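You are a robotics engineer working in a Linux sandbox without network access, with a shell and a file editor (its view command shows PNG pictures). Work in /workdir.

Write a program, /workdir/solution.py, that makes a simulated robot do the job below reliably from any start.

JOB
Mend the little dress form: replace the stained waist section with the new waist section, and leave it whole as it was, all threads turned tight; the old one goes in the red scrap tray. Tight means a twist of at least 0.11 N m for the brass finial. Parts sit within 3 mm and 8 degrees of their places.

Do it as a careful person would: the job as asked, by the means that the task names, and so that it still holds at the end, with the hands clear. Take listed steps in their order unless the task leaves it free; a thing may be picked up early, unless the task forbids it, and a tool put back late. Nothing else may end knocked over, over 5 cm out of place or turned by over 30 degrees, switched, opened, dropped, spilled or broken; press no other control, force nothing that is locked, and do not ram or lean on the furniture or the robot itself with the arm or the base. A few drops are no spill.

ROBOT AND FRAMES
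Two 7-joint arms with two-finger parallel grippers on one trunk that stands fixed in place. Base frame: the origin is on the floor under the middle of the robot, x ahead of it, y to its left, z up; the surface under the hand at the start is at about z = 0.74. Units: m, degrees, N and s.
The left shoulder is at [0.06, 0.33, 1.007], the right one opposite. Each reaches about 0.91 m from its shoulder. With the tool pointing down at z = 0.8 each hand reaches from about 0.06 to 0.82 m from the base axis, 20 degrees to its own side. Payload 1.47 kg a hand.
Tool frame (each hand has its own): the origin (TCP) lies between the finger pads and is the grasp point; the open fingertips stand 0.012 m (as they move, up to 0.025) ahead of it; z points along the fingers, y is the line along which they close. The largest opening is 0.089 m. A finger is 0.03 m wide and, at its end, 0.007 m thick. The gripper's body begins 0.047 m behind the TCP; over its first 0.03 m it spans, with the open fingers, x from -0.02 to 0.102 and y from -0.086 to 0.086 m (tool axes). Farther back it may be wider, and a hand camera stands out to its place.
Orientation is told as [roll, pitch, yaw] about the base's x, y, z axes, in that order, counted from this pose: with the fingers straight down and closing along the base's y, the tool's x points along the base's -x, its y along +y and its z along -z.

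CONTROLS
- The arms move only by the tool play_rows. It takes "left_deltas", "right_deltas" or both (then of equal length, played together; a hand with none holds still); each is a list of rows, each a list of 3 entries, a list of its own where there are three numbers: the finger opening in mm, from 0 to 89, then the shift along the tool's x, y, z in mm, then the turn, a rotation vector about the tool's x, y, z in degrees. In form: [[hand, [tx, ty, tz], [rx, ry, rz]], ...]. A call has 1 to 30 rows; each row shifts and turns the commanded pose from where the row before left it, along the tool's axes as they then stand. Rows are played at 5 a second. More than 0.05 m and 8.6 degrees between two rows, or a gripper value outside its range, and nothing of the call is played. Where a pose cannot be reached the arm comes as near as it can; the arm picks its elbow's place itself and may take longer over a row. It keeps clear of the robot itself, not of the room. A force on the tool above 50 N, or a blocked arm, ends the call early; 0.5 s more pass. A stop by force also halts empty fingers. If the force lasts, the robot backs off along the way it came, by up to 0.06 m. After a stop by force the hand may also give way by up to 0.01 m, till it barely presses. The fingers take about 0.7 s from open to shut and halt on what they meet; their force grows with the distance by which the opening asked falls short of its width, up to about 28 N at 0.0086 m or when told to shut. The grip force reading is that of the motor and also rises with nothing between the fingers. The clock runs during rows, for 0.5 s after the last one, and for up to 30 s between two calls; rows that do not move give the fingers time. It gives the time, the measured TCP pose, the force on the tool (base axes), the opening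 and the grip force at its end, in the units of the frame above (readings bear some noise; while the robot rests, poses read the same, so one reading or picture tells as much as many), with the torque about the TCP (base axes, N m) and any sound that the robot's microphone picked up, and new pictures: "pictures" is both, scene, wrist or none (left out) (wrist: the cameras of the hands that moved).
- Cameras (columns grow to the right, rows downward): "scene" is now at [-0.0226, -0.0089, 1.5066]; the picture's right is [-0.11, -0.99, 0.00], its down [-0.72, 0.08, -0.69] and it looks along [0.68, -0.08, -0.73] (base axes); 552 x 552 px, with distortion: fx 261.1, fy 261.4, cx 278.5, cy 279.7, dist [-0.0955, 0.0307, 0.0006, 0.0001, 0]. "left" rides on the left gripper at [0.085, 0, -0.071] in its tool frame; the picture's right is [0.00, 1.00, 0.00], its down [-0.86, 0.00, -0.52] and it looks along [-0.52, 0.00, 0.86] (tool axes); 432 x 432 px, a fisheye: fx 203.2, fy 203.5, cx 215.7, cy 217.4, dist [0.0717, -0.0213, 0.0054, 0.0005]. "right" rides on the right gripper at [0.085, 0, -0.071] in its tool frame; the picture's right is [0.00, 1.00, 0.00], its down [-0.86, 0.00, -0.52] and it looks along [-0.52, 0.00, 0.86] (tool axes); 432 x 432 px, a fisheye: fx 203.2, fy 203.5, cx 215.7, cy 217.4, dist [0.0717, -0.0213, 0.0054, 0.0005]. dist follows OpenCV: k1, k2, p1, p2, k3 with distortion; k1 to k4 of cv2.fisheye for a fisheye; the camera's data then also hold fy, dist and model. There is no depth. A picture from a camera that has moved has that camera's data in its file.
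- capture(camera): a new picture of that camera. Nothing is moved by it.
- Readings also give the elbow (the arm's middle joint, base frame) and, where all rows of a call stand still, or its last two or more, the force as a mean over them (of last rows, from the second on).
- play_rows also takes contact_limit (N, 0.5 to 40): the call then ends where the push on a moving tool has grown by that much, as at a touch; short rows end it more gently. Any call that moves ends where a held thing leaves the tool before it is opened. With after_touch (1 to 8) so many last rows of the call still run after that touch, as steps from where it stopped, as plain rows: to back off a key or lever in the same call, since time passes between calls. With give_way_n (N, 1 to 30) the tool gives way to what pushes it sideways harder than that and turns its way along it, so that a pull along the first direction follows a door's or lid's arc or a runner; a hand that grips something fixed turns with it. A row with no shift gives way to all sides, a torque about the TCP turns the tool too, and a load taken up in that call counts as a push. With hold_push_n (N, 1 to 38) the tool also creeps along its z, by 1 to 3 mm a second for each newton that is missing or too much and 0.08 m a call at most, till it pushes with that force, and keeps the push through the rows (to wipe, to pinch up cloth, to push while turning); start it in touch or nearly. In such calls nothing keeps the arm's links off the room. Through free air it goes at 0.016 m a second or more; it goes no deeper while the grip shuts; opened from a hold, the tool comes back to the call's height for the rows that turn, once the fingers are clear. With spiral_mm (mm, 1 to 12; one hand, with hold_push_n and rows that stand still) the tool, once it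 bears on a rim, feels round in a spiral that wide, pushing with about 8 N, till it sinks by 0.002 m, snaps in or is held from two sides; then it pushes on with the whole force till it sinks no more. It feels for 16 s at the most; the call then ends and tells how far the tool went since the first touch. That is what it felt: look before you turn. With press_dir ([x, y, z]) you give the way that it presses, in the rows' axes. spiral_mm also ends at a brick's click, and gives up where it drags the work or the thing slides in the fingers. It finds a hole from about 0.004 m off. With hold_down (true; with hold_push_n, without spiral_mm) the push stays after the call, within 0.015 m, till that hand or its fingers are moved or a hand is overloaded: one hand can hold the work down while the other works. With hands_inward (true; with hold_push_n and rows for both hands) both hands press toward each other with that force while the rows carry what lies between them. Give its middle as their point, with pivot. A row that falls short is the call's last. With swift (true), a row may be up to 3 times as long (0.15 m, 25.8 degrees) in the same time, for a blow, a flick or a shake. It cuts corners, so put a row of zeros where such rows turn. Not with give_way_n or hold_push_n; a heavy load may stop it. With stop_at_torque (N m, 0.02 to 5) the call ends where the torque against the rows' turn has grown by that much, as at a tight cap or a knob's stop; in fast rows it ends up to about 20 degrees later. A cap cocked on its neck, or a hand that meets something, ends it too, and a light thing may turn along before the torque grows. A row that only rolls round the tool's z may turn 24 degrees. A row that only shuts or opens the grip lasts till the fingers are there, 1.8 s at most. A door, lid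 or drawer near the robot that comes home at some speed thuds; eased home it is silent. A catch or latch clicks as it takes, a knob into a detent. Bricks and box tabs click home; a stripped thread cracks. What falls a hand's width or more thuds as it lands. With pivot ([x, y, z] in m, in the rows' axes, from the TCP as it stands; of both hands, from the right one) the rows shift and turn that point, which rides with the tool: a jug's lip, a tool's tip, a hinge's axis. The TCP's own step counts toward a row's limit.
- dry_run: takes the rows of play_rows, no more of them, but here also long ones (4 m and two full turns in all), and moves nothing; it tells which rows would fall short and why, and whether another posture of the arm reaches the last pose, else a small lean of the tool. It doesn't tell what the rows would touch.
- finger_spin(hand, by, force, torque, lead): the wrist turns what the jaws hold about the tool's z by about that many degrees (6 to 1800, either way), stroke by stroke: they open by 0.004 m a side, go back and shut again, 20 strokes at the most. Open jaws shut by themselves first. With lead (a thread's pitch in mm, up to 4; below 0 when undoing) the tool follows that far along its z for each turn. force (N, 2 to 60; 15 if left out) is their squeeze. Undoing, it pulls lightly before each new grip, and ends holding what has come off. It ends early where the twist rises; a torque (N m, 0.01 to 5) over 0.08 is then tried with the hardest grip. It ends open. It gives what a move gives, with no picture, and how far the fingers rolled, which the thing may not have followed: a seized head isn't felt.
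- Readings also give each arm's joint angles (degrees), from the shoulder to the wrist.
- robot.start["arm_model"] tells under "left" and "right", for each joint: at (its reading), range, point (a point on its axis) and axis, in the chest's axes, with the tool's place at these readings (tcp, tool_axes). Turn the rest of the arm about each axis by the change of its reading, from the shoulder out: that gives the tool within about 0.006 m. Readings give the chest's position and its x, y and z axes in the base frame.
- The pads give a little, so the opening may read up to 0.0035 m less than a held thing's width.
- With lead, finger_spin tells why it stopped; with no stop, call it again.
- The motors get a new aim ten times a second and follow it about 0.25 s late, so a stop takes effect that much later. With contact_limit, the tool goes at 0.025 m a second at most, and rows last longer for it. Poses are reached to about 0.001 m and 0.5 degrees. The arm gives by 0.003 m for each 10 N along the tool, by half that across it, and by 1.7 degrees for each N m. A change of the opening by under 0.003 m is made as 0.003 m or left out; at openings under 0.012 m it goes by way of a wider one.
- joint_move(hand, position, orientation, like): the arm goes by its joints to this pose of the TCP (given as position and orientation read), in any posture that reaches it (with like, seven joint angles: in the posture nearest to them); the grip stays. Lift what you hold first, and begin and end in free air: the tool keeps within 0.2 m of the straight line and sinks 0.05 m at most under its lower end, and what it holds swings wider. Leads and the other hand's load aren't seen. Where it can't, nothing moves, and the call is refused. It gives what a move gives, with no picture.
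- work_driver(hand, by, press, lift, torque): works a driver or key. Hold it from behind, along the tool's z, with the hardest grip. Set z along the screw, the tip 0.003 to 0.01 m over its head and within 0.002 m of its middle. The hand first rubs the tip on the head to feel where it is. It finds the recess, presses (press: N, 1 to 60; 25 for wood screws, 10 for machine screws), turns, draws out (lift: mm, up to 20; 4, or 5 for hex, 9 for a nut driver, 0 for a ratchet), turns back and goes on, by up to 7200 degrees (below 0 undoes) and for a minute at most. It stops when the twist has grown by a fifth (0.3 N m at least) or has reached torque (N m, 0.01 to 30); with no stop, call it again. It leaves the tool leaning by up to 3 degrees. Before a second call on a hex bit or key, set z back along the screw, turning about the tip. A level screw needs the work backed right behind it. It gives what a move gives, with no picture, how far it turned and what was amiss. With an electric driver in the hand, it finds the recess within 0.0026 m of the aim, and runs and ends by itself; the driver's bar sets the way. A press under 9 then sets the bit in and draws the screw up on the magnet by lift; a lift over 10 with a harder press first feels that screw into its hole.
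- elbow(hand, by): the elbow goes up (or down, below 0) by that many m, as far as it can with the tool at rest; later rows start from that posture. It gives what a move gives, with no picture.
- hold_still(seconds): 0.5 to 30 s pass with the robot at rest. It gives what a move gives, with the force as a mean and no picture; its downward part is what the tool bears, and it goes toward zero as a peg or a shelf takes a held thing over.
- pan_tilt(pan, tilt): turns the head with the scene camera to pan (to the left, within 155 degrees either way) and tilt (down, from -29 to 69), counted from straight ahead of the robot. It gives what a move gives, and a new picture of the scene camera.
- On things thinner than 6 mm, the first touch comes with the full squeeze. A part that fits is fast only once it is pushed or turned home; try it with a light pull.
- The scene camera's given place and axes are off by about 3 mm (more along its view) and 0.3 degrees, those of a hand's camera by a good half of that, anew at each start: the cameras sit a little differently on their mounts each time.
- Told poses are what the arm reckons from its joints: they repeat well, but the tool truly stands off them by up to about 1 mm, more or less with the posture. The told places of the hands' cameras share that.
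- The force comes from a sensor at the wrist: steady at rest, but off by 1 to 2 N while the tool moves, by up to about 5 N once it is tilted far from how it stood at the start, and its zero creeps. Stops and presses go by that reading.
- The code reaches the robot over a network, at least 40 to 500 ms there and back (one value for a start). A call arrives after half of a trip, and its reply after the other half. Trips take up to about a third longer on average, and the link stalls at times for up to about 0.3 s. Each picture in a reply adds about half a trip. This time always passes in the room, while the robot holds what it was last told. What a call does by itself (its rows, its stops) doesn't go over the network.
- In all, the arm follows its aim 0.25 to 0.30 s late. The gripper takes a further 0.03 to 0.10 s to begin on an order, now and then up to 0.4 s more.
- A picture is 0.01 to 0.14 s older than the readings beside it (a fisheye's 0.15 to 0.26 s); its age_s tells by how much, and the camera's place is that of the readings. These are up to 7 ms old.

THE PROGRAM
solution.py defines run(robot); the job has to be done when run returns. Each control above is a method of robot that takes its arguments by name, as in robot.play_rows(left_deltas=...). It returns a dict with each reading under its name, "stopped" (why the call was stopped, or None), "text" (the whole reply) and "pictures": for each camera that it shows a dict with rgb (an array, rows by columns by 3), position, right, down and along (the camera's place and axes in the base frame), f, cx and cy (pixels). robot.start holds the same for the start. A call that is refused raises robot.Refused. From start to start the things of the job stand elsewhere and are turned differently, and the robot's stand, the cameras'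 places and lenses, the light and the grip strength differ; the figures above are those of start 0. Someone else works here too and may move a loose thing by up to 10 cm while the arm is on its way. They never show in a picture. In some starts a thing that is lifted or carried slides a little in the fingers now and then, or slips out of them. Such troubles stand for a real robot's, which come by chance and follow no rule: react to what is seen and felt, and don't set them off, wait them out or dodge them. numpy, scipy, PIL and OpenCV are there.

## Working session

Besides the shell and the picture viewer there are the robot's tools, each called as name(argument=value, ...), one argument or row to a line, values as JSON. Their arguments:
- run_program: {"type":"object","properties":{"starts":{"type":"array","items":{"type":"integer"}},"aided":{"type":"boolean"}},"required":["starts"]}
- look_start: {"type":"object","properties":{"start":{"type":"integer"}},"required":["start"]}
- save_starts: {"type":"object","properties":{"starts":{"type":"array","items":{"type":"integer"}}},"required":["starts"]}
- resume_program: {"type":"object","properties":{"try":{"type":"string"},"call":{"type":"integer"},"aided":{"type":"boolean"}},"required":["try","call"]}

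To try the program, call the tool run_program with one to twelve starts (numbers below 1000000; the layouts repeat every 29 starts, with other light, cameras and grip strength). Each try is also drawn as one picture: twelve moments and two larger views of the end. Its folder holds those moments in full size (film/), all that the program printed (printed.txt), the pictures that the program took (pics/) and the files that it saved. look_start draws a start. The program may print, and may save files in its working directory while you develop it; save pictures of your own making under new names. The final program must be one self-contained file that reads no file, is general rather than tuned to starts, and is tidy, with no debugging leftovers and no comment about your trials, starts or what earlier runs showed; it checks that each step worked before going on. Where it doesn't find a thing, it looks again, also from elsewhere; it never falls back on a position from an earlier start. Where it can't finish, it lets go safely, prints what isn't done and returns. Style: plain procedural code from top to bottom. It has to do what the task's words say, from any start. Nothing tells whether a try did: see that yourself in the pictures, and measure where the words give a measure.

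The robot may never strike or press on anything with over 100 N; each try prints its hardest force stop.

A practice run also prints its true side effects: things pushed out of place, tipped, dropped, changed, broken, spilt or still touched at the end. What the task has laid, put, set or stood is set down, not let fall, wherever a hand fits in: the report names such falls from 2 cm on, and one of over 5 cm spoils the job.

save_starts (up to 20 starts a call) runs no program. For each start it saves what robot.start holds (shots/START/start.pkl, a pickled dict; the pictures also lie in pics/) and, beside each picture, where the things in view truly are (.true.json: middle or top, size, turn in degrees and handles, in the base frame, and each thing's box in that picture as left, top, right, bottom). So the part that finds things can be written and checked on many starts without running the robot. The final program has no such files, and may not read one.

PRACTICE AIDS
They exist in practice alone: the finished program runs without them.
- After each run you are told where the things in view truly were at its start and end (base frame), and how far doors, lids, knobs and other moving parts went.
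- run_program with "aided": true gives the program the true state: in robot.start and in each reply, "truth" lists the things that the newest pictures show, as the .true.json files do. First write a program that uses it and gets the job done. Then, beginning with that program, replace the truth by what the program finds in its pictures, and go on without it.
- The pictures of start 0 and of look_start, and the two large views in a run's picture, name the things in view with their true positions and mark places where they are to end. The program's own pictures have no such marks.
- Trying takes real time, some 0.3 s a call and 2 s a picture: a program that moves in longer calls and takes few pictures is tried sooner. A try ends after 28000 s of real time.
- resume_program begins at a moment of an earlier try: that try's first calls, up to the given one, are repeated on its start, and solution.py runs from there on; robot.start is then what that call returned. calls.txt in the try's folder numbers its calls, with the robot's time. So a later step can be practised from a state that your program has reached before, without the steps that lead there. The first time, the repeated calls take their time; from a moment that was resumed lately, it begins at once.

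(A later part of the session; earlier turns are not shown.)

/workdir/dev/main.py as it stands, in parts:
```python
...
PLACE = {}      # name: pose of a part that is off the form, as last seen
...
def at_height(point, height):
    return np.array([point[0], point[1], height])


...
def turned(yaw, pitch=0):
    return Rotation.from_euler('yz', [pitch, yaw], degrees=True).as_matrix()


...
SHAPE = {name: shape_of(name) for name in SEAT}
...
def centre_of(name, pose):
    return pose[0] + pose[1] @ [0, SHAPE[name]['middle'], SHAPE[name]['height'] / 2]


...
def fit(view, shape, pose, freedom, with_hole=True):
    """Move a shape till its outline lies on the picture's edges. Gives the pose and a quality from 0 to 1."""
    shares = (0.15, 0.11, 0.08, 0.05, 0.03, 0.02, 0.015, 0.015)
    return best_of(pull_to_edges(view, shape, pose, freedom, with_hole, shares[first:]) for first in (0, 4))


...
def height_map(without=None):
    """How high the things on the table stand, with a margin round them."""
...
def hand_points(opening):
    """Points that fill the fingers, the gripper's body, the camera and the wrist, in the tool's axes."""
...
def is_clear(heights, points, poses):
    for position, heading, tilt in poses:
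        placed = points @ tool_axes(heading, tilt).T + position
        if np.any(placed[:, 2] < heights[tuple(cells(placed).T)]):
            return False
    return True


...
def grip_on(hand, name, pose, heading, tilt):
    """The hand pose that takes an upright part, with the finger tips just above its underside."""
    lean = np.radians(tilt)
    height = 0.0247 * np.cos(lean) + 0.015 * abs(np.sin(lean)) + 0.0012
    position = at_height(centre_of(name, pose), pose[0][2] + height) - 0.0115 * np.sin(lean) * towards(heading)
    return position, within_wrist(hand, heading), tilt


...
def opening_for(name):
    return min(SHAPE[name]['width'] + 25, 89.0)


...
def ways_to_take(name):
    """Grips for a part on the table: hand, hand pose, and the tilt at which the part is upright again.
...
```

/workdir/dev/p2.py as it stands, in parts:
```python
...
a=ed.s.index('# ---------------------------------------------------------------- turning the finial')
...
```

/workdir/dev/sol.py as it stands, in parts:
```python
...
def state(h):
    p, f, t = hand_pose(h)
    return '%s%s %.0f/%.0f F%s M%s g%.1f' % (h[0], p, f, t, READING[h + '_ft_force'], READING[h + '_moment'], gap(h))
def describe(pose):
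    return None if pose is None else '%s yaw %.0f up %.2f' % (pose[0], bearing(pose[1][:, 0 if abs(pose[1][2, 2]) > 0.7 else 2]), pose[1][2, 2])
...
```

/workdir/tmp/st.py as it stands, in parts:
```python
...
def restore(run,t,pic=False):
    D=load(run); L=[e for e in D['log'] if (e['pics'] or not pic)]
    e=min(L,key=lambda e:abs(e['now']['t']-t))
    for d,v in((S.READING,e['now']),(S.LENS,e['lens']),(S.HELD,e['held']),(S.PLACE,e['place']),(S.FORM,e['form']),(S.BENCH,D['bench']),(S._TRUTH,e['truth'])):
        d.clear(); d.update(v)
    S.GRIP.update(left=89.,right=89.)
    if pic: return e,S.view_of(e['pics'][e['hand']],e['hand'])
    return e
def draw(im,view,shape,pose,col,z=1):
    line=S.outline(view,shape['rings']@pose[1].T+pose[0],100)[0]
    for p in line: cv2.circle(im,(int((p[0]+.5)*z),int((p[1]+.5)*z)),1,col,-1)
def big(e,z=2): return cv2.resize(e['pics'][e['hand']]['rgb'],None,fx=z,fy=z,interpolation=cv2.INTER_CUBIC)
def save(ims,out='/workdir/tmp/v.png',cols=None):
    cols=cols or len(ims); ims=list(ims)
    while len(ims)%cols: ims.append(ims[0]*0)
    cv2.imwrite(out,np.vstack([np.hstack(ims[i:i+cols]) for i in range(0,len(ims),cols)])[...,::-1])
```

run_program(
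  starts=[66,49,50,51,52,53,54,55,56,57,98,102],
)

```text
start 66: the program ran to its end; ended at 926 s after 489 calls; force stops 0; side effects: none; picture: runs/048_start66/film.png
truly, at the start (base frame, m): dress form foot middle [0.513, 0.011, 0.86], turned -75.0 degrees; seat section middle [0.515, 0.011, 0.806], turned -75.0 degrees; hip section middle [0.515, 0.011, 0.828], turned -75.0 degrees; new waist section middle [0.574, 0.205, 0.755], turned -102.0 degrees; rib section middle [0.511, 0.01, 0.872], turned -75.0 degrees; bust section middle [0.509, 0.009, 0.894], turned -75.0 degrees; chest section middle [0.51, 0.01, 0.916], turned -75.0 degrees; shoulder section middle [0.514, 0.011, 0.938], turned -75.0 degrees; neck block middle [0.513, 0.01, 0.959], turned -75.0 degrees; brass finial middle [0.513, 0.011, 0.986], turned -75.0 degrees; stained waist section middle [0.514, 0.011, 0.85], turned -75.0 degrees; red scrap tray top [0.501, -0.17, 0.744], turned -94.0 degrees; red scrap tray middle [0.501, -0.17, 0.752], turned -94.0 degrees
truly, at the end (base frame, m): dress form foot middle [0.513, 0.012, 0.86], turned -75.0 degrees; seat section middle [0.515, 0.013, 0.806], turned -76.0 degrees; hip section middle [0.515, 0.013, 0.828], turned -76.0 degrees; new waist section middle [0.513, 0.013, 0.85], turned -75.0 degrees; rib section middle [0.51, 0.011, 0.872], turned -77.0 degrees; bust section middle [0.508, 0.011, 0.894], turned -76.0 degrees; chest section middle [0.509, 0.011, 0.916], turned -76.0 degrees; shoulder section middle [0.513, 0.012, 0.938], turned -76.0 degrees; neck block middle [0.513, 0.012, 0.959], turned -77.0 degrees; brass finial middle [0.513, 0.012, 0.986], turned 101.0 degrees; stained waist section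 middle [0.503, -0.169, 0.755], turned -30.0 degrees; red scrap tray top [0.502, -0.171, 0.744], turned -94.0 degrees
The dress form is mended; its finial bore a twist of 0.31 N m.

start 49: the program ran to its end; ended at 820 s after 493 calls; force stops 0; side effects: none; picture: runs/048_start49/film.png
truly, at the start (base frame, m): dress form foot middle [0.677, 0.121, 0.86], turned -53.0 degrees; seat section middle [0.679, 0.122, 0.806], turned -53.0 degrees; hip section middle [0.679, 0.122, 0.828], turned -53.0 degrees; new waist section middle [0.661, 0.308, 0.755], turned -82.0 degrees; rib section middle [0.675, 0.119, 0.872], turned -53.0 degrees; bust section middle [0.674, 0.118, 0.894], turned -53.0 degrees; chest section middle [0.675, 0.119, 0.916], turned -53.0 degrees; shoulder section middle [0.678, 0.121, 0.938], turned -53.0 degrees; neck block middle [0.678, 0.121, 0.959], turned -53.0 degrees; brass finial middle [0.677, 0.121, 0.986], turned -53.0 degrees; stained waist section middle [0.678, 0.121, 0.85], turned -53.0 degrees; red scrap tray top [0.601, -0.064, 0.744], turned -85.0 degrees
truly, at the end (base frame, m): dress form foot middle [0.678, 0.121, 0.86], turned -57.0 degrees; seat section middle [0.68, 0.122, 0.806], turned -58.0 degrees; hip section middle [0.68, 0.122, 0.828], turned -58.0 degrees; new waist section middle [0.678, 0.121, 0.85], turned -58.0 degrees; rib section middle [0.676, 0.119, 0.872], turned -58.0 degrees; bust section middle [0.674, 0.118, 0.894], turned -58.0 degrees; chest section middle [0.675, 0.119, 0.916], turned -58.0 degrees; shoulder section middle [0.678, 0.121, 0.938], turned -58.0 degrees; neck block middle [0.677, 0.12, 0.959], turned -58.0 degrees; brass finial middle [0.678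, 0.121, 0.986], turned 123.0 degrees; stained waist section middle [0.601, -0.062, 0.755], turned -30.0 degrees; red scrap tray top [0.601, -0.064, 0.744], turned -85.0 degrees
156 BINDS l[0.672  0.1259 1.00
The dress form is mended; its finial bore a twist of 0.33 N m.

start 50: the program ran to its end; ended at 890 s after 500 calls; force stops 0; side effects: none; picture: runs/048_start50/film.png
truly, at the start (base frame, m): dress form foot middle [0.515, 0.076, 0.86], turned -74.0 degrees; seat section middle [0.517, 0.077, 0.806], turned -74.0 degrees; hip section middle [0.517, 0.077, 0.828], turned -74.0 degrees; new waist section middle [0.533, 0.246, 0.755], turned -92.0 degrees; rib section middle [0.512, 0.075, 0.872], turned -74.0 degrees; bust section middle [0.51, 0.075, 0.894], turned -74.0 degrees; chest section middle [0.511, 0.075, 0.916], turned -74.0 degrees; shoulder section middle [0.515, 0.076, 0.938], turned -74.0 degrees; neck block middle [0.515, 0.076, 0.959], turned -74.0 degrees; brass finial middle [0.515, 0.076, 0.986], turned -74.0 degrees; stained waist section middle [0.515, 0.076, 0.85], turned -74.0 degrees; red scrap tray top [0.484, -0.113, 0.744], turned -77.0 degrees; red scrap tray middle [0.484, -0.113, 0.752], turned -77.0 degrees
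truly, at the end (base frame, m): dress form foot middle [0.515, 0.076, 0.86], turned -72.0 degrees; seat section middle [0.517, 0.077, 0.806], turned -72.0 degrees; hip section middle [0.517, 0.077, 0.828], turned -72.0 degrees; new waist section middle [0.515, 0.076, 0.85], turned -72.0 degrees; rib section middle [0.512, 0.076, 0.872], turned -72.0 degrees; bust section middle [0.511, 0.075, 0.894], turned -72.0 degrees; chest section middle [0.512, 0.075, 0.916], turned -72.0 degrees; shoulder section middle [0.515, 0.077, 0.938], turned -72.0 degrees; neck block middle [0.515, 0.077, 0.959], turned -72.0 degrees; brass finial middle [0.515, 0.076, 0.986], turned 113.0 degrees; stained waist section middle [0.487, -0.113, 0.755], turned -31.0 degrees; red scrap tray top [0.484, -0.113, 0.744], turned -77.0 degrees
The dress form is mended; its finial bore a twist of 0.32 N m.

start 51: the program ran to its end; ended at 1029 s after 527 calls; force stops 0; side effects: none; picture: runs/048_start51/film.png
truly, at the start (base frame, m): dress form foot middle [0.587, 0.05, 0.86], turned -86.0 degrees; seat section middle [0.589, 0.051, 0.806], turned -86.0 degrees; hip section middle [0.589, 0.051, 0.828], turned -86.0 degrees; new waist section middle [0.57, 0.219, 0.755], turned -65.0 degrees; rib section middle [0.584, 0.05, 0.872], turned -86.0 degrees; bust section middle [0.582, 0.05, 0.894], turned -86.0 degrees; chest section middle [0.583, 0.05, 0.916], turned -86.0 degrees; shoulder section middle [0.587, 0.05, 0.938], turned -86.0 degrees; neck block middle [0.587, 0.05, 0.959], turned -86.0 degrees; brass finial middle [0.587, 0.05, 0.986], turned -86.0 degrees; stained waist section middle [0.587, 0.05, 0.85], turned -86.0 degrees; red scrap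 tray top [0.55, -0.115, 0.744], turned -90.0 degrees
truly, at the end (base frame, m): dress form foot middle [0.587, 0.051, 0.86], turned -85.0 degrees; seat section middle [0.589, 0.052, 0.806], turned -87.0 degrees; hip section middle [0.589, 0.051, 0.828], turned -87.0 degrees; new waist section middle [0.587, 0.051, 0.85], turned -86.0 degrees; rib section middle [0.584, 0.051, 0.872], turned -86.0 degrees; bust section middle [0.582, 0.051, 0.894], turned -85.0 degrees; chest section middle [0.583, 0.051, 0.916], turned -86.0 degrees; shoulder section middle [0.587, 0.052, 0.938], turned -84.0 degrees; neck block middle [0.588, 0.051, 0.959], turned -83.0 degrees; brass finial middle [0.587, 0.051, 0.986], turned -125.0 degrees; stained waist section middle [0.551, -0.114, 0.755], turned -30.0 degrees; red scrap tray top [0.55, -0.115, 0.744], turned -90.0 degrees
192 BINDS l[0.5857 0.0601 1.00
219 EASE
The dress form is mended; its finial bore a twist of 0.25 N m.

start 52: the program ran to its end; ended at 888 s after 498 calls; force stops 0; side effects: none; picture: runs/048_start52/film.png
truly, at the start (base frame, m): dress form foot middle [0.476, -0.019, 0.86], turned -63.0 degrees; seat section middle [0.478, -0.018, 0.806], turned -63.0 degrees; hip section middle [0.478, -0.018, 0.828], turned -63.0 degrees; new waist section middle [0.529, 0.159, 0.755], turned -92.0 degrees; rib section middle [0.474, -0.02, 0.872], turned -63.0 degrees; bust section middle [0.472, -0.021, 0.894], turned -63.0 degrees; chest section middle [0.473, -0.021, 0.916], turned -63.0 degrees; shoulder section middle [0.477, -0.019, 0.938], turned -63.0 degrees; neck block middle [0.477, -0.019, 0.959], turned -63.0 degrees; brass finial middle [0.476, -0.019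, 0.986], turned -63.0 degrees; stained waist section middle [0.477, -0.019, 0.85], turned -63.0 degrees; red scrap tray top [0.513, -0.206, 0.744], turned -96.0 degrees; red scrap tray middle [0.513, -0.206, 0.752], turned -96.0 degrees; green spares tray middle [0.529, 0.159, 0.746], turned -92.0 degrees
truly, at the end (base frame, m): dress form foot middle [0.476, -0.018, 0.86], turned -63.0 degrees; seat section middle [0.478, -0.016, 0.806], turned -63.0 degrees; hip section middle [0.478, -0.016, 0.828], turned -63.0 degrees; new waist section middle [0.477, -0.017, 0.85], turned -63.0 degrees; rib section middle [0.474, -0.019, 0.872], turned -64.0 degrees; bust section middle [0.472, -0.02, 0.894], turned -63.0 degrees; chest section middle [0.473, -0.019, 0.916], turned -64.0 degrees; shoulder section middle [0.477, -0.017, 0.938], turned -63.0 degrees; neck block middle [0.477, -0.017, 0.959], turned -63.0 degrees; brass finial middle [0.476, -0.018, 0.986], turned 120.0 degrees; stained waist section middle [0.515, -0.205, 0.755], turned -29.0 degrees; red scrap tray top [0.514, -0.206, 0.744], turned -96.0 degrees
179 BINDS l[ 0.4728 -0.0135  1
713 UNWIND l[0.3204 0.0696 1.1
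The dress form is mended; its finial bore a twist of 0.27 N m.

start 53: the program ran to its end; ended at 913 s after 510 calls; force stops 0; side effects: none; picture: runs/048_start53/film.png
truly, at the start (base frame, m): dress form foot middle [0.6, 0.115, 0.86], turned -112.0 degrees; seat section middle [0.603, 0.115, 0.806], turned -112.0 degrees; hip section middle [0.603, 0.115, 0.828], turned -112.0 degrees; new waist section middle [0.659, 0.31, 0.755], turned -94.0 degrees; rib section middle [0.598, 0.116, 0.872], turned -112.0 degrees; bust section middle [0.596, 0.117, 0.894], turned -112.0 degrees; chest section middle [0.597, 0.117, 0.916], turned -112.0 degrees; shoulder section middle [0.601, 0.115, 0.938], turned -112.0 degrees; neck block middle [0.6, 0.115, 0.959], turned -112.0 degrees; brass finial middle [0.6, 0.115, 0.986], turned -112.0 degrees; stained waist section middle [0.601, 0.115, 0.85], turned -112.0 degrees; red scrap tray top [0.662, -0.062, 0.744], turned -89.0 degrees
truly, at the end (base frame, m): dress form foot middle [0.601, 0.115, 0.86], turned -111.0 degrees; seat section middle [0.603, 0.115, 0.806], turned -111.0 degrees; hip section middle [0.603, 0.115, 0.828], turned -111.0 degrees; new waist section middle [0.601, 0.115, 0.85], turned -111.0 degrees; rib section middle [0.599, 0.116, 0.872], turned -109.0 degrees; bust section middle [0.597, 0.117, 0.894], turned -109.0 degrees; chest section middle [0.598, 0.116, 0.916], turned -109.0 degrees; shoulder section middle [0.602, 0.115, 0.938], turned -109.0 degrees; neck block middle [0.601, 0.115, 0.959], turned -106.0 degrees; brass finial middle [0.601, 0.115, 0.986], turned 74.0 degrees; stained waist section middle [0.666, -0.063, 0.755], turned -138.0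 degrees; red scrap tray top [0.663, -0.062, 0.744], turned -89.0 degrees
175 BINDS r[0.5999 0.1037 1.00
The dress form is mended; its finial bore a twist of 0.34 N m.

start 54: the program ran to its end; ended at 874 s after 519 calls; force stops 0; side effects: none; picture: runs/048_start54/film.png
truly, at the start (base frame, m): dress form foot middle [0.615, -0.043, 0.86], turned -85.0 degrees; seat section middle [0.617, -0.043, 0.806], turned -85.0 degrees; hip section middle [0.617, -0.043, 0.828], turned -85.0 degrees; new waist section middle [0.548, 0.131, 0.755], turned -112.0 degrees; rib section middle [0.612, -0.043, 0.872], turned -85.0 degrees; bust section middle [0.61, -0.043, 0.894], turned -85.0 degrees; chest section middle [0.611, -0.043, 0.916], turned -85.0 degrees; shoulder section middle [0.615, -0.043, 0.938], turned -85.0 degrees; neck block middle [0.615, -0.043, 0.959], turned -85.0 degrees; brass finial middle [0.615, -0.043, 0.986], turned -85.0 degrees; stained waist section middle [0.615, -0.043, 0.85], turned -85.0 degrees; red scrap tray top [0.536, -0.205, 0.744], turned -89.0 degrees; red scrap tray middle [0.536, -0.205, 0.752], turned -89.0 degrees
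truly, at the end (base frame, m): dress form foot middle [0.615, -0.044, 0.86], turned -86.0 degrees; seat section middle [0.617, -0.044, 0.806], turned -86.0 degrees; hip section middle [0.617, -0.044, 0.828], turned -86.0 degrees; new waist section middle [0.615, -0.044, 0.85], turned -85.0 degrees; rib section middle [0.612, -0.044, 0.872], turned -86.0 degrees; bust section middle [0.611, -0.044, 0.894], turned -86.0 degrees; chest section middle [0.611, -0.044, 0.916], turned -85.0 degrees; shoulder section middle [0.616, -0.044, 0.938], turned -84.0 degrees; neck block middle [0.615, -0.044, 0.959], turned -76.0 degrees; brass finial middle [0.615, -0.044, 0.986], turned 104.0 degrees; stained waist section middle [0.532, -0.204, 0.755], turned -29.0 degrees; red scrap tray top [0.536, -0.205, 0.744], turned -89.0 degrees
188 BINDS l[ 0.6163 -0.0361  1
The dress form is mended; its finial bore a twist of 0.25 N m.

start 55: the program ran to its end; ended at 76 s after 49 calls; force stops 0; side effects: none; picture: runs/048_start55/film.png
truly, at the start (base frame, m): dress form foot middle [0.604, 0.017, 0.86], turned -97.0 degrees; seat section middle [0.607, 0.017, 0.806], turned -97.0 degrees; hip section middle [0.607, 0.017, 0.828], turned -97.0 degrees; new waist section middle [0.578, 0.176, 0.755], turned -91.0 degrees; rib section middle [0.602, 0.017, 0.872], turned -97.0 degrees; bust section middle [0.6, 0.018, 0.894], turned -97.0 degrees; chest section middle [0.601, 0.017, 0.916], turned -97.0 degrees; shoulder section middle [0.605, 0.017, 0.938], turned -97.0 degrees; neck block middle [0.604, 0.017, 0.959], turned -97.0 degrees; brass finial middle [0.604, 0.017, 0.986], turned -97.0 degrees; stained waist section middle [0.605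, 0.017, 0.85], turned -97.0 degrees; red scrap tray top [0.488, -0.147, 0.744], turned -85.0 degrees
truly, at the end (base frame, m): dress form foot middle [0.604, 0.017, 0.86], turned -97.0 degrees; seat section middle [0.607, 0.017, 0.806], turned -97.0 degrees; hip section middle [0.607, 0.017, 0.828], turned -97.0 degrees; new waist section middle [0.578, 0.176, 0.755], turned -91.0 degrees; rib section middle [0.602, 0.017, 0.872], turned -97.0 degrees; bust section middle [0.6, 0.018, 0.894], turned -97.0 degrees; chest section middle [0.601, 0.017, 0.916], turned -97.0 degrees; shoulder section middle [0.605, 0.017, 0.938], turned -97.0 degrees; neck block middle [0.604, 0.017, 0.959], turned -97.0 degrees; brass finial middle [0.604, 0.017, 0.986], turned -97.0 degrees; stained waist section middle [0.605, 0.017, 0.85], turned -97.0 degrees; red scrap tray top [0.488, -0.147, 0.744], turned -85.0 degrees
Not finished: the finial is not to be seen on the post. On the post: old waist, rib, bust, chest, shoulder, neck, finial.

start 56: the program ran to its end; ended at 872 s after 513 calls; force stops 0; side effects: none; picture: runs/048_start56/film.png
truly, at the start (base frame, m): dress form foot middle [0.61, 0.105, 0.86], turned -78.0 degrees; seat section middle [0.612, 0.106, 0.806], turned -78.0 degrees; hip section middle [0.612, 0.105, 0.828], turned -78.0 degrees; new waist section middle [0.614, 0.302, 0.755], turned -94.0 degrees; rib section middle [0.607, 0.104, 0.872], turned -78.0 degrees; bust section middle [0.605, 0.104, 0.894], turned -78.0 degrees; chest section middle [0.606, 0.104, 0.916], turned -78.0 degrees; shoulder section middle [0.611, 0.105, 0.938], turned -78.0 degrees; neck block middle [0.61, 0.105, 0.959], turned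 -78.0 degrees; brass finial middle [0.61, 0.105, 0.986], turned -78.0 degrees; stained waist section middle [0.61, 0.105, 0.85], turned -78.0 degrees; red scrap tray top [0.619, -0.064, 0.744], turned -90.0 degrees
truly, at the end (base frame, m): dress form foot middle [0.61, 0.107, 0.86], turned -77.0 degrees; seat section middle [0.612, 0.107, 0.806], turned -78.0 degrees; hip section middle [0.612, 0.107, 0.828], turned -78.0 degrees; new waist section middle [0.61, 0.107, 0.85], turned -78.0 degrees; rib section middle [0.607, 0.106, 0.872], turned -78.0 degrees; bust section middle [0.606, 0.106, 0.894], turned -77.0 degrees; chest section middle [0.606, 0.106, 0.916], turned -78.0 degrees; shoulder section middle [0.611, 0.107, 0.938], turned -78.0 degrees; neck block middle [0.61, 0.107, 0.959], turned -93.0 degrees; brass finial middle [0.61, 0.107, 0.986], turned 81.0 degrees; stained waist section middle [0.622, -0.064, 0.755], turned -11.0 degrees; red scrap tray top [0.62, -0.064, 0.744], turned -90.0 degrees
171 BINDS l[0.6075 0.1122 1.00
174 SLIP finial l[0.5008 0.186
174 RECOVER finial [0.5008 0.1
407 SLIP new waist l[0.3715 0.
407 RECOVER new waist [0.3715 
The dress form is mended; its finial bore a twist of 0.19 N m.

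start 57: the program ran to its end; ended at 832 s after 503 calls; force stops 0; side effects: none; picture: runs/048_start57/film.png
truly, at the start (base frame, m): dress form foot middle [0.576, 0.02, 0.86], turned -98.0 degrees; seat section middle [0.578, 0.02, 0.806], turned -98.0 degrees; hip section middle [0.578, 0.02, 0.828], turned -98.0 degrees; new waist section middle [0.602, 0.198, 0.755], turned -101.0 degrees; rib section middle [0.573, 0.021, 0.872], turned -98.0 degrees; bust section middle [0.571, 0.021, 0.894], turned -98.0 degrees; chest section middle [0.572, 0.021, 0.916], turned -98.0 degrees; shoulder section middle [0.576, 0.02, 0.938], turned -98.0 degrees; neck block middle [0.576, 0.02, 0.959], turned -98.0 degrees; brass finial middle [0.576, 0.02, 0.986], turned -98.0 degrees; stained waist section middle [0.576, 0.02, 0.85], turned -98.0 degrees; red scrap tray top [0.541, -0.151, 0.744], turned -87.0 degrees
truly, at the end (base frame, m): dress form foot middle [0.576, 0.02, 0.86], turned -96.0 degrees; seat section middle [0.578, 0.02, 0.806], turned -96.0 degrees; hip section middle [0.578, 0.02, 0.828], turned -96.0 degrees; new waist section middle [0.576, 0.02, 0.85], turned -96.0 degrees; rib section middle [0.573, 0.02, 0.872], turned -95.0 degrees; bust section middle [0.571, 0.021, 0.894], turned -94.0 degrees; chest section middle [0.572, 0.02, 0.916], turned -95.0 degrees; shoulder section middle [0.576, 0.02, 0.938], turned -94.0 degrees; neck block middle [0.576, 0.02, 0.959], turned -93.0 degrees; brass finial middle [0.576, 0.02, 0.986], turned 87.0 degrees; stained waist section middle [0.541, -0.153, 0.755], turned -109.0 degrees; red scrap tray top [0.541, -0.15, 0.744], turned -87.0 degrees
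The dress form is mended; its finial bore a twist of 0.32 N m.

start 98: the program ran to its end; ended at 1272 s after 642 calls; force stops 0; side effects: none; picture: runs/048_start98/film.png
truly, at the start (base frame, m): dress form foot middle [0.665, -0.023, 0.86], turned -74.0 degrees; seat section middle [0.668, -0.022, 0.806], turned -74.0 degrees; hip section middle [0.667, -0.022, 0.828], turned -74.0 degrees; new waist section middle [0.58, 0.143, 0.755], turned -86.0 degrees; rib section middle [0.663, -0.024, 0.872], turned -74.0 degrees; bust section middle [0.661, -0.024, 0.894], turned -74.0 degrees; chest section middle [0.662, -0.024, 0.916], turned -74.0 degrees; shoulder section middle [0.666, -0.023, 0.938], turned -74.0 degrees; neck block middle [0.665, -0.023, 0.959], turned -74.0 degrees; brass finial middle [0.665, -0.023, 0.986], turned -74.0 degrees; stained waist section middle [0.666, -0.023, 0.85], turned -74.0 degrees; red scrap tray top [0.486, -0.202, 0.744], turned -109.0 degrees
truly, at the end (base frame, m): dress form foot middle [0.665, -0.023, 0.86], turned -74.0 degrees; seat section middle [0.667, -0.022, 0.806], turned -75.0 degrees; hip section middle [0.667, -0.022, 0.828], turned -75.0 degrees; new waist section middle [0.665, -0.023, 0.85], turned -75.0 degrees; rib section middle [0.663, -0.024, 0.872], turned -75.0 degrees; bust section middle [0.661, -0.024, 0.894], turned -75.0 degrees; chest section middle [0.661, -0.024, 0.916], turned -74.0 degrees; shoulder section middle [0.665, -0.023, 0.938], turned -75.0 degrees; neck block middle [0.665, -0.023, 0.959], turned -76.0 degrees; brass finial middle [0.665, -0.023, 0.986], turned -4.0 degrees; stained waist section middle [0.488, -0.202, 0.755],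 turned -48.0 degrees; red scrap tray top [0.487, -0.203, 0.744], turned -109.0 degrees
The dress form is mended; its finial bore a twist of 0.21 N m.

start 102: the program ran to its end; ended at 396 s after 235 calls; force stops 0; side effects: none; picture: runs/048_start102/film.png
truly, at the start (base frame, m): dress form foot middle [0.72, 0.172, 0.86], turned -112.0 degrees; seat section middle [0.722, 0.171, 0.806], turned -112.0 degrees; hip section middle [0.722, 0.172, 0.828], turned -112.0 degrees; new waist section middle [0.588, 0.337, 0.755], turned -90.0 degrees; rib section middle [0.717, 0.173, 0.872], turned -112.0 degrees; bust section middle [0.716, 0.174, 0.894], turned -112.0 degrees; chest section middle [0.717, 0.174, 0.916], turned -112.0 degrees; shoulder section middle [0.72, 0.172, 0.938], turned -112.0 degrees; neck block middle [0.72, 0.172, 0.959], turned -112.0 degrees; brass finial middle [0.72, 0.172, 0.986], turned -112.0 degrees; stained waist section middle [0.72, 0.172, 0.85], turned -112.0 degrees; red scrap tray top [0.525, 0.049, 0.744], turned -108.0 degrees
truly, at the end (base frame, m): dress form foot middle [0.72, 0.172, 0.86], turned -112.0 degrees; seat section middle [0.722, 0.172, 0.806], turned -112.0 degrees; hip section middle [0.722, 0.172, 0.828], turned -112.0 degrees; new waist section middle [0.588, 0.337, 0.755], turned -90.0 degrees; rib section middle [0.717, 0.173, 0.872], turned -112.0 degrees; bust section middle [0.716, 0.174, 0.894], turned -112.0 degrees; chest section middle [0.717, 0.174, 0.916], turned -112.0 degrees; shoulder section middle [0.598, 0.208, 0.751], turned 60.0 degrees; neck block middle [0.361, 0.384, 0.75], turned -89.0 degrees; brass finial middle [0.359, 0.454, 0.757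], turned 0.0 degrees; stained waist section middle [0.72, 0.172, 0.85], turned -112.0 degrees; red scrap tray top [0.525, 0.049, 0.744], turned -108.0 degrees
362 SLIP shoulder r[0.6165 0.1
362 RECOVER shoulder [0.6165 0
Not finished: the shoulder lies where no hand can take it. On the post: old waist, rib, bust, chest.
```

```bash
cd /workdir; grep -v -E '^\s|Traceback' runs/048_start55/log.txt | cut -c1-120 | head -30; echo; awk '$1>=355' runs/048_start102/log.txt | cut -c1-200 | head -12; for r in runs/048_*; do echo "$r $(grep -E ' unscrew| pull True' $r/log.txt | grep -B1 -m1 'pull True' | sed 's/.*\[[^ ]* *[^ ]* *[^ ]* \(1\.[0-9 ]*\)\].*/\1/' | tr '\n' ' ') $(grep -c BINDS $r/log.txt)"; done; cat tmp/st.py
```

```text
0 survey [0.595  0.0175 0.795 ] [ 0.4805 -0.1435] [0.57   0.1775 0.    ] 0.18450000000000008
6 form [0.6003 0.0139 0.795 ] -99.7 q0.70 
8 form [0.6006 0.014  0.795 ] -99.5 q0.72 
8 row right left 0.32047029972076413
13 inspect new waist [0.5723 0.1764 0.7417] yaw -91 up 1.00 q0.91 1 
20 strokes 0 120 -30.307614648041334
21 form [0.6079 0.0154 0.795 ] -96.0 q0.62 
26 finial [0.6088 0.0143 0.9681] q0.88 
28 finial [0.6091 0.0196 0.9686] q0.18 
32 finial [0.6047 0.0235 0.9682] q0.85 
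38 form [0.6078 0.0155 0.795 ] -96.2 q0.63 
42 finial [0.6091 0.0147 0.9679] q0.86 
45 finial [0.6091 0.0163 0.9684] q0.16 
49 finial [0.6049 0.0233 0.9684] q0.83 
55 form [0.608  0.0156 0.795 ] -96.0 q0.62 
59 finial [0.609  0.0146 0.9681] q0.88 
62 finial [0.6092 0.0199 0.9686] q0.17 
65 finial [0.6048 0.0232 0.9681] q0.85 
<run_path>.Unfinished: the finial is not to be seen on the post

76 END

356 grip shoulder r[0.7176 0.1646 0.9537] 68/60 F[0.1, 0.7, 0.6] M[-0.1, 0.04, 0.08] g45.2
362    TEXT stopped in row 5 (right hand): the held thing left the tool; the commanded pose is now the measured one ['heard: thud']
362 SLIP shoulder r[0.6165 0.1047 1.0501] 68/60 F[0.0, 0.2, 0.3] M[-0.13, -0.01, -0.02] g30.7
362 RECOVER shoulder [0.6165 0.1047 1.0501]
367 form [0.72  0.174 0.795] -111.7 q0.81 
367 on post shoulder {0.927: (0.05), 0.967: (0.04), 0.981: (0.04)}
375 search shoulder [('[0.5951 0.2072 0.761 ] yaw 61 up -1.00', (0.77)), ('[ 0.9382 -0.2558  0.7611] yaw 141 up -1.00', (0.53)), ('[0.7704 0.4797 0.7405] yaw 160 up 1.00', (0.23)), ('[ 0.4749 -0.4386 
387 inspect shoulder [0.5974 0.2064 0.7607] yaw -120 up -1.00 q0.61 1 
387 UNFINISHED the shoulder lies where no hand can take it Traceback (most recent call last):
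  File "solution.py", line 1340, in run
    bring(robot, name, 'row')
    ~~~~~^^^^^^^^^^^^^^^^^^^^
runs/048_start102 1.0059 1.0103  0
runs/048_start49 1.003  1.007   1
runs/048_start50 1.0026 1.0073  0
runs/048_start51 1.0031 1.0076  1
runs/048_start52 154 unscrew 2160 False r[ 0.4781 -0.0196  1.0031] 97/-0 F[-0.3, -2.3, 0.2] M[-0.07, 0.08, 0.01] g28.1  156 pull True r[ 0.4781 -0.019   1.0069] 97/-0 F[0.9, -2.3, -1.6] M[-0.09, 0.01, 0.0] g28.1  1
runs/048_start53 1.0035 1.0073  1
runs/048_start54 161 unscrew 2160 False r[ 0.6149 -0.0432  1.0043] 88/-0 F[-0.2, -0.6, 0.1] M[0.09, -0.03, -0.01] g28.0  162 pull True r[ 0.615  -0.0431  1.0073] 88/0 F[-0.5, 0.0, -1.6] M[0.0, -0.07, 0.0] g28.0  1
runs/048_start55  0
runs/048_start56 1.0026 1.0069  1
runs/048_start57 1.0038 1.0072  0
runs/048_start66 1.0029 1.0067  0
runs/048_start98 323 unscrew 2160 False r[ 0.6647 -0.0225  1.0064] 54/20 F[-0.6, -0.4, 0.7] M[-0.09, 0.01, -0.02] g27.6  325 pull True r[ 0.6644 -0.0226  1.01  ] 54/20 F[-0.4, 0.4, -0.4] M[-0.07, -0.03, -0.05] g27.6  0
"""offline state restore"""
import sys,pickle,numpy as np,cv2
sys.path.insert(0,'/workdir/dev')
import sol as S
S.say=lambda *a,**k: print(' '.join(str(x) for x in a).replace('np.float64','').replace('array',''))
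_c={}
def load(run):
    if run not in _c:
        _c.clear(); _c[run]=pickle.load(open(f'/workdir/runs/{run}/log.pkl','rb'))
    return _c[run]
def restore(run,t,pic=False):
    D=load(run); L=[e for e in D['log'] if (e['pics'] or not pic)]
    e=min(L,key=lambda e:abs(e['now']['t']-t))
    for d,v in((S.READING,e['now']),(S.LENS,e['lens']),(S.HELD,e['held']),(S.PLACE,e['place']),(S.FORM,e['form']),(S.BENCH,D['bench']),(S._TRUTH,e['truth'])):
        d.clear(); d.update(v)
    S.GRIP.update(left=89.,right=89.)
    if pic: return e,S.view_of(e['pics'][e['hand']],e['hand'])
    return e
def draw(im,view,shape,pose,col,z=1):
    line=S.outline(view,shape['rings']@pose[1].T+pose[0],100)[0]
    for p in line: cv2.circle(im,(int((p[0]+.5)*z),int((p[1]+.5)*z)),1,col,-1)
def big(e,z=2): return cv2.resize(e['pics'][e['hand']]['rgb'],None,fx=z,fy=z,interpolation=cv2.INTER_CUBIC)
def save(ims,out='/workdir/tmp/v.png',cols=None):
    cols=cols or len(ims); ims=list(ims)
    while len(ims)%cols: ims.append(ims[0]*0)
    cv2.imwrite(out,np.vstack([np.hstack(ims[i:i+cols]) for i in range(0,len(ims),cols)])[...,::-1])
```

```bash
cd /workdir/tmp && python3 - <<'EOF'
from st import *
ims=[]
for t in (26,28,32):
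    e,v=restore('048_start55',t,True)
    p=(np.array([0.604,0.017,0.969]),np.eye(3))
    im=big(e,3)
    pose,q=S.fit(v,S.SHAPE['finial'],(np.array([0.6088,0.0143,0.9681]),np.eye(3)),S.LEVEL)
    draw(im,v,S.SHAPE['finial'],pose,(255,0,0),3); draw(im,v,S.SHAPE['finial'],p,(0,255,255),3)
    print(e['now']['t'],S.state('left'),pose[0],q)
    for dx in(-.005,0,.005):
        print([ (np.round(a[0]*1000,1)[:2].tolist(),round(float(b),2)) for a,b in [S.fit(v,S.SHAPE['finial'],(p[0]+[dx,dy,0],p[1]),S.LEVEL) for dy in(-.005,0,.005)]])
    ims.append(im[500:1000,420:900])
save(ims)
EOF
grep -h ' centre ' ../runs/04[08]_*/log.txt ../runs/035_*/log.txt | awk '{gsub(/[\[\]]/," "); print $5*1000, $6*1000}' | sort -n | awk 'NR%6==1' | tr '\n' '|'
```

```text
25.7 l[0.6089 0.0144 1.0035] -30/0 F[-0.1, 0.3, 0.0] M[-0.04, -0.02, 0.0] g60.0 [0.6088 0.0143 0.9681] 0.8818961374206915
[([602.6, 16.6], 0.17), ([602.9, 16.6], 0.19), ([602.9, 19.2], 0.21)]
[([608.8, 14.3], 0.88), ([608.8, 14.3], 0.88), ([608.8, 14.3], 0.88)]
[([608.8, 14.3], 0.88), ([608.8, 14.3], 0.88), ([608.8, 14.3], 0.88)]
28.4 l[0.6089 0.0145 1.0034] -150/0 F[-0.1, 0.1, -0.3] M[-0.01, 0.0, -0.01] g60.0 [0.609  0.0193 0.9682] 0.16625138965048245
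[([599.3, 15.1], 0.88), ([599.3, 15.1], 0.89), ([599.4, 15.1], 0.88)]
[([599.3, 15.1], 0.88), ([599.3, 15.1], 0.88), ([599.3, 15.1], 0.88)]
[([608.1, 15.3], 0.15), ([608.6, 19.2], 0.18), ([599.4, 15.1], 0.88)]
32.2 l[0.6091 0.0137 1.0038] 90/-0 F[-0.1, 0.3, -0.1] M[-0.04, -0.01, 0.0] g60.0 [0.6089 0.014  0.9681] 0.1533250983280273
[([600.6, 9.6], 0.13), ([604.7, 23.5], 0.86), ([604.7, 23.5], 0.86)]
[([604.7, 23.5], 0.85), ([604.7, 23.5], 0.86), ([604.7, 23.5], 0.86)]
[([606.3, 11.0], 0.15), ([604.7, 23.5], 0.85), ([604.7, 23.5], 0.86)]
-0.6 -1.2|-0.2 0.6|0.3 -0.2|0.4 1.4|1 -0.2|1.7 -1.8|1.8 0.2|2 -0.6|2.1 0|2.2 0.4|2.4 -0.3|2.7 -0.1|2.8 0|3 0.4|3.4 0.9|3.7 1.7|3.9 2.9|
```

View /workdir/tmp/v.png

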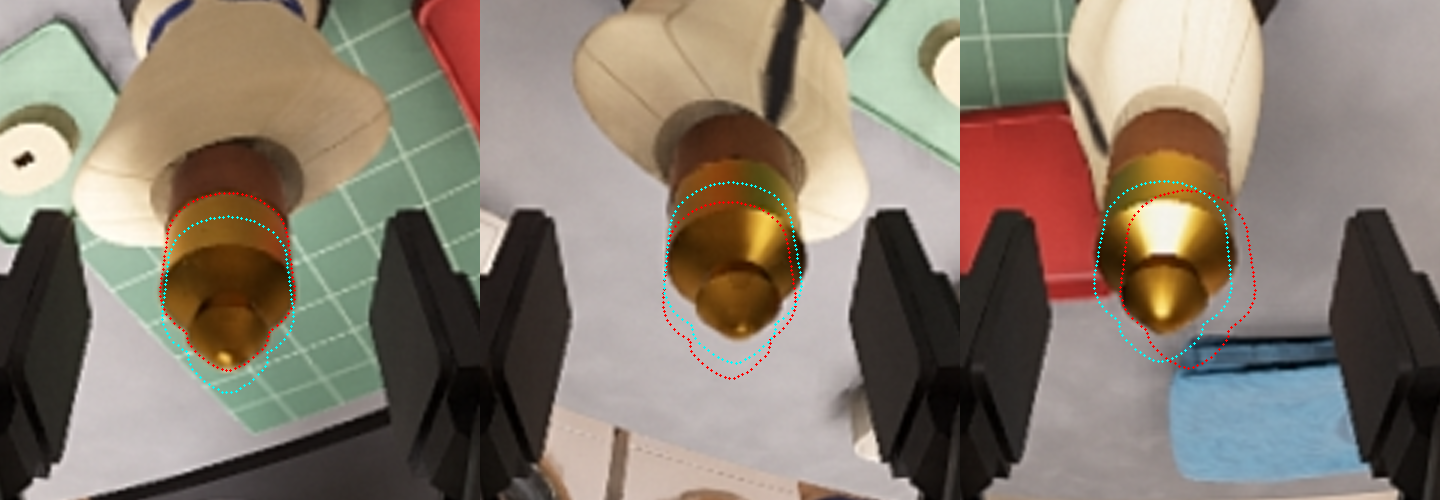

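```bash
cd /workdir/tmp && python3 - <<'EOF'
from st import *
e,v=restore('048_start102',387,True)
e2=restore('048_start102',390)
S.PLACE['shoulder']=(np.array([0.5974,0.2064,0.7607]),S.turned(-120-180,180))
print(S.describe(S.PLACE['shoulder']), list(S.PLACE))
name='shoulder'
H,P=S.height_map(without=name),S.hand_points(S.opening_for(name))
for hand,grip,ta in S.ways_to_take(name):
    print(hand,grip,ta,S.is_clear(H,P,[grip]))
pose=S.PLACE[name]; c=S.centre_of(name,pose)
for h in (60,-120):
    for tilt in (0,25,-20,50):
        print(h,tilt,S.is_clear(H,P,[S.grip_on('left',name,(S.at_height(c,.74),np.eye(3)),h,tilt)]),end='; ')
save([big(e,1),big(restore('048_start102',375,True)[0],1)])
EOF
```

```text
[0.5974 0.2064 0.7607] yaw -120 up -1.00 ['new waist', 'finial', 'neck', 'shoulder']
left (array([0.5972, 0.2078, 0.7698]), np.float64(-120.00000000000001), -40) 78 False
right (array([0.5966, 0.2068, 0.7698]), np.float64(60.0), -40) 78 False
60 0 False; 60 25 False; 60 -20 False; 60 50 True; -120 0 False; -120 25 False; -120 -20 False; -120 50 False; 
```

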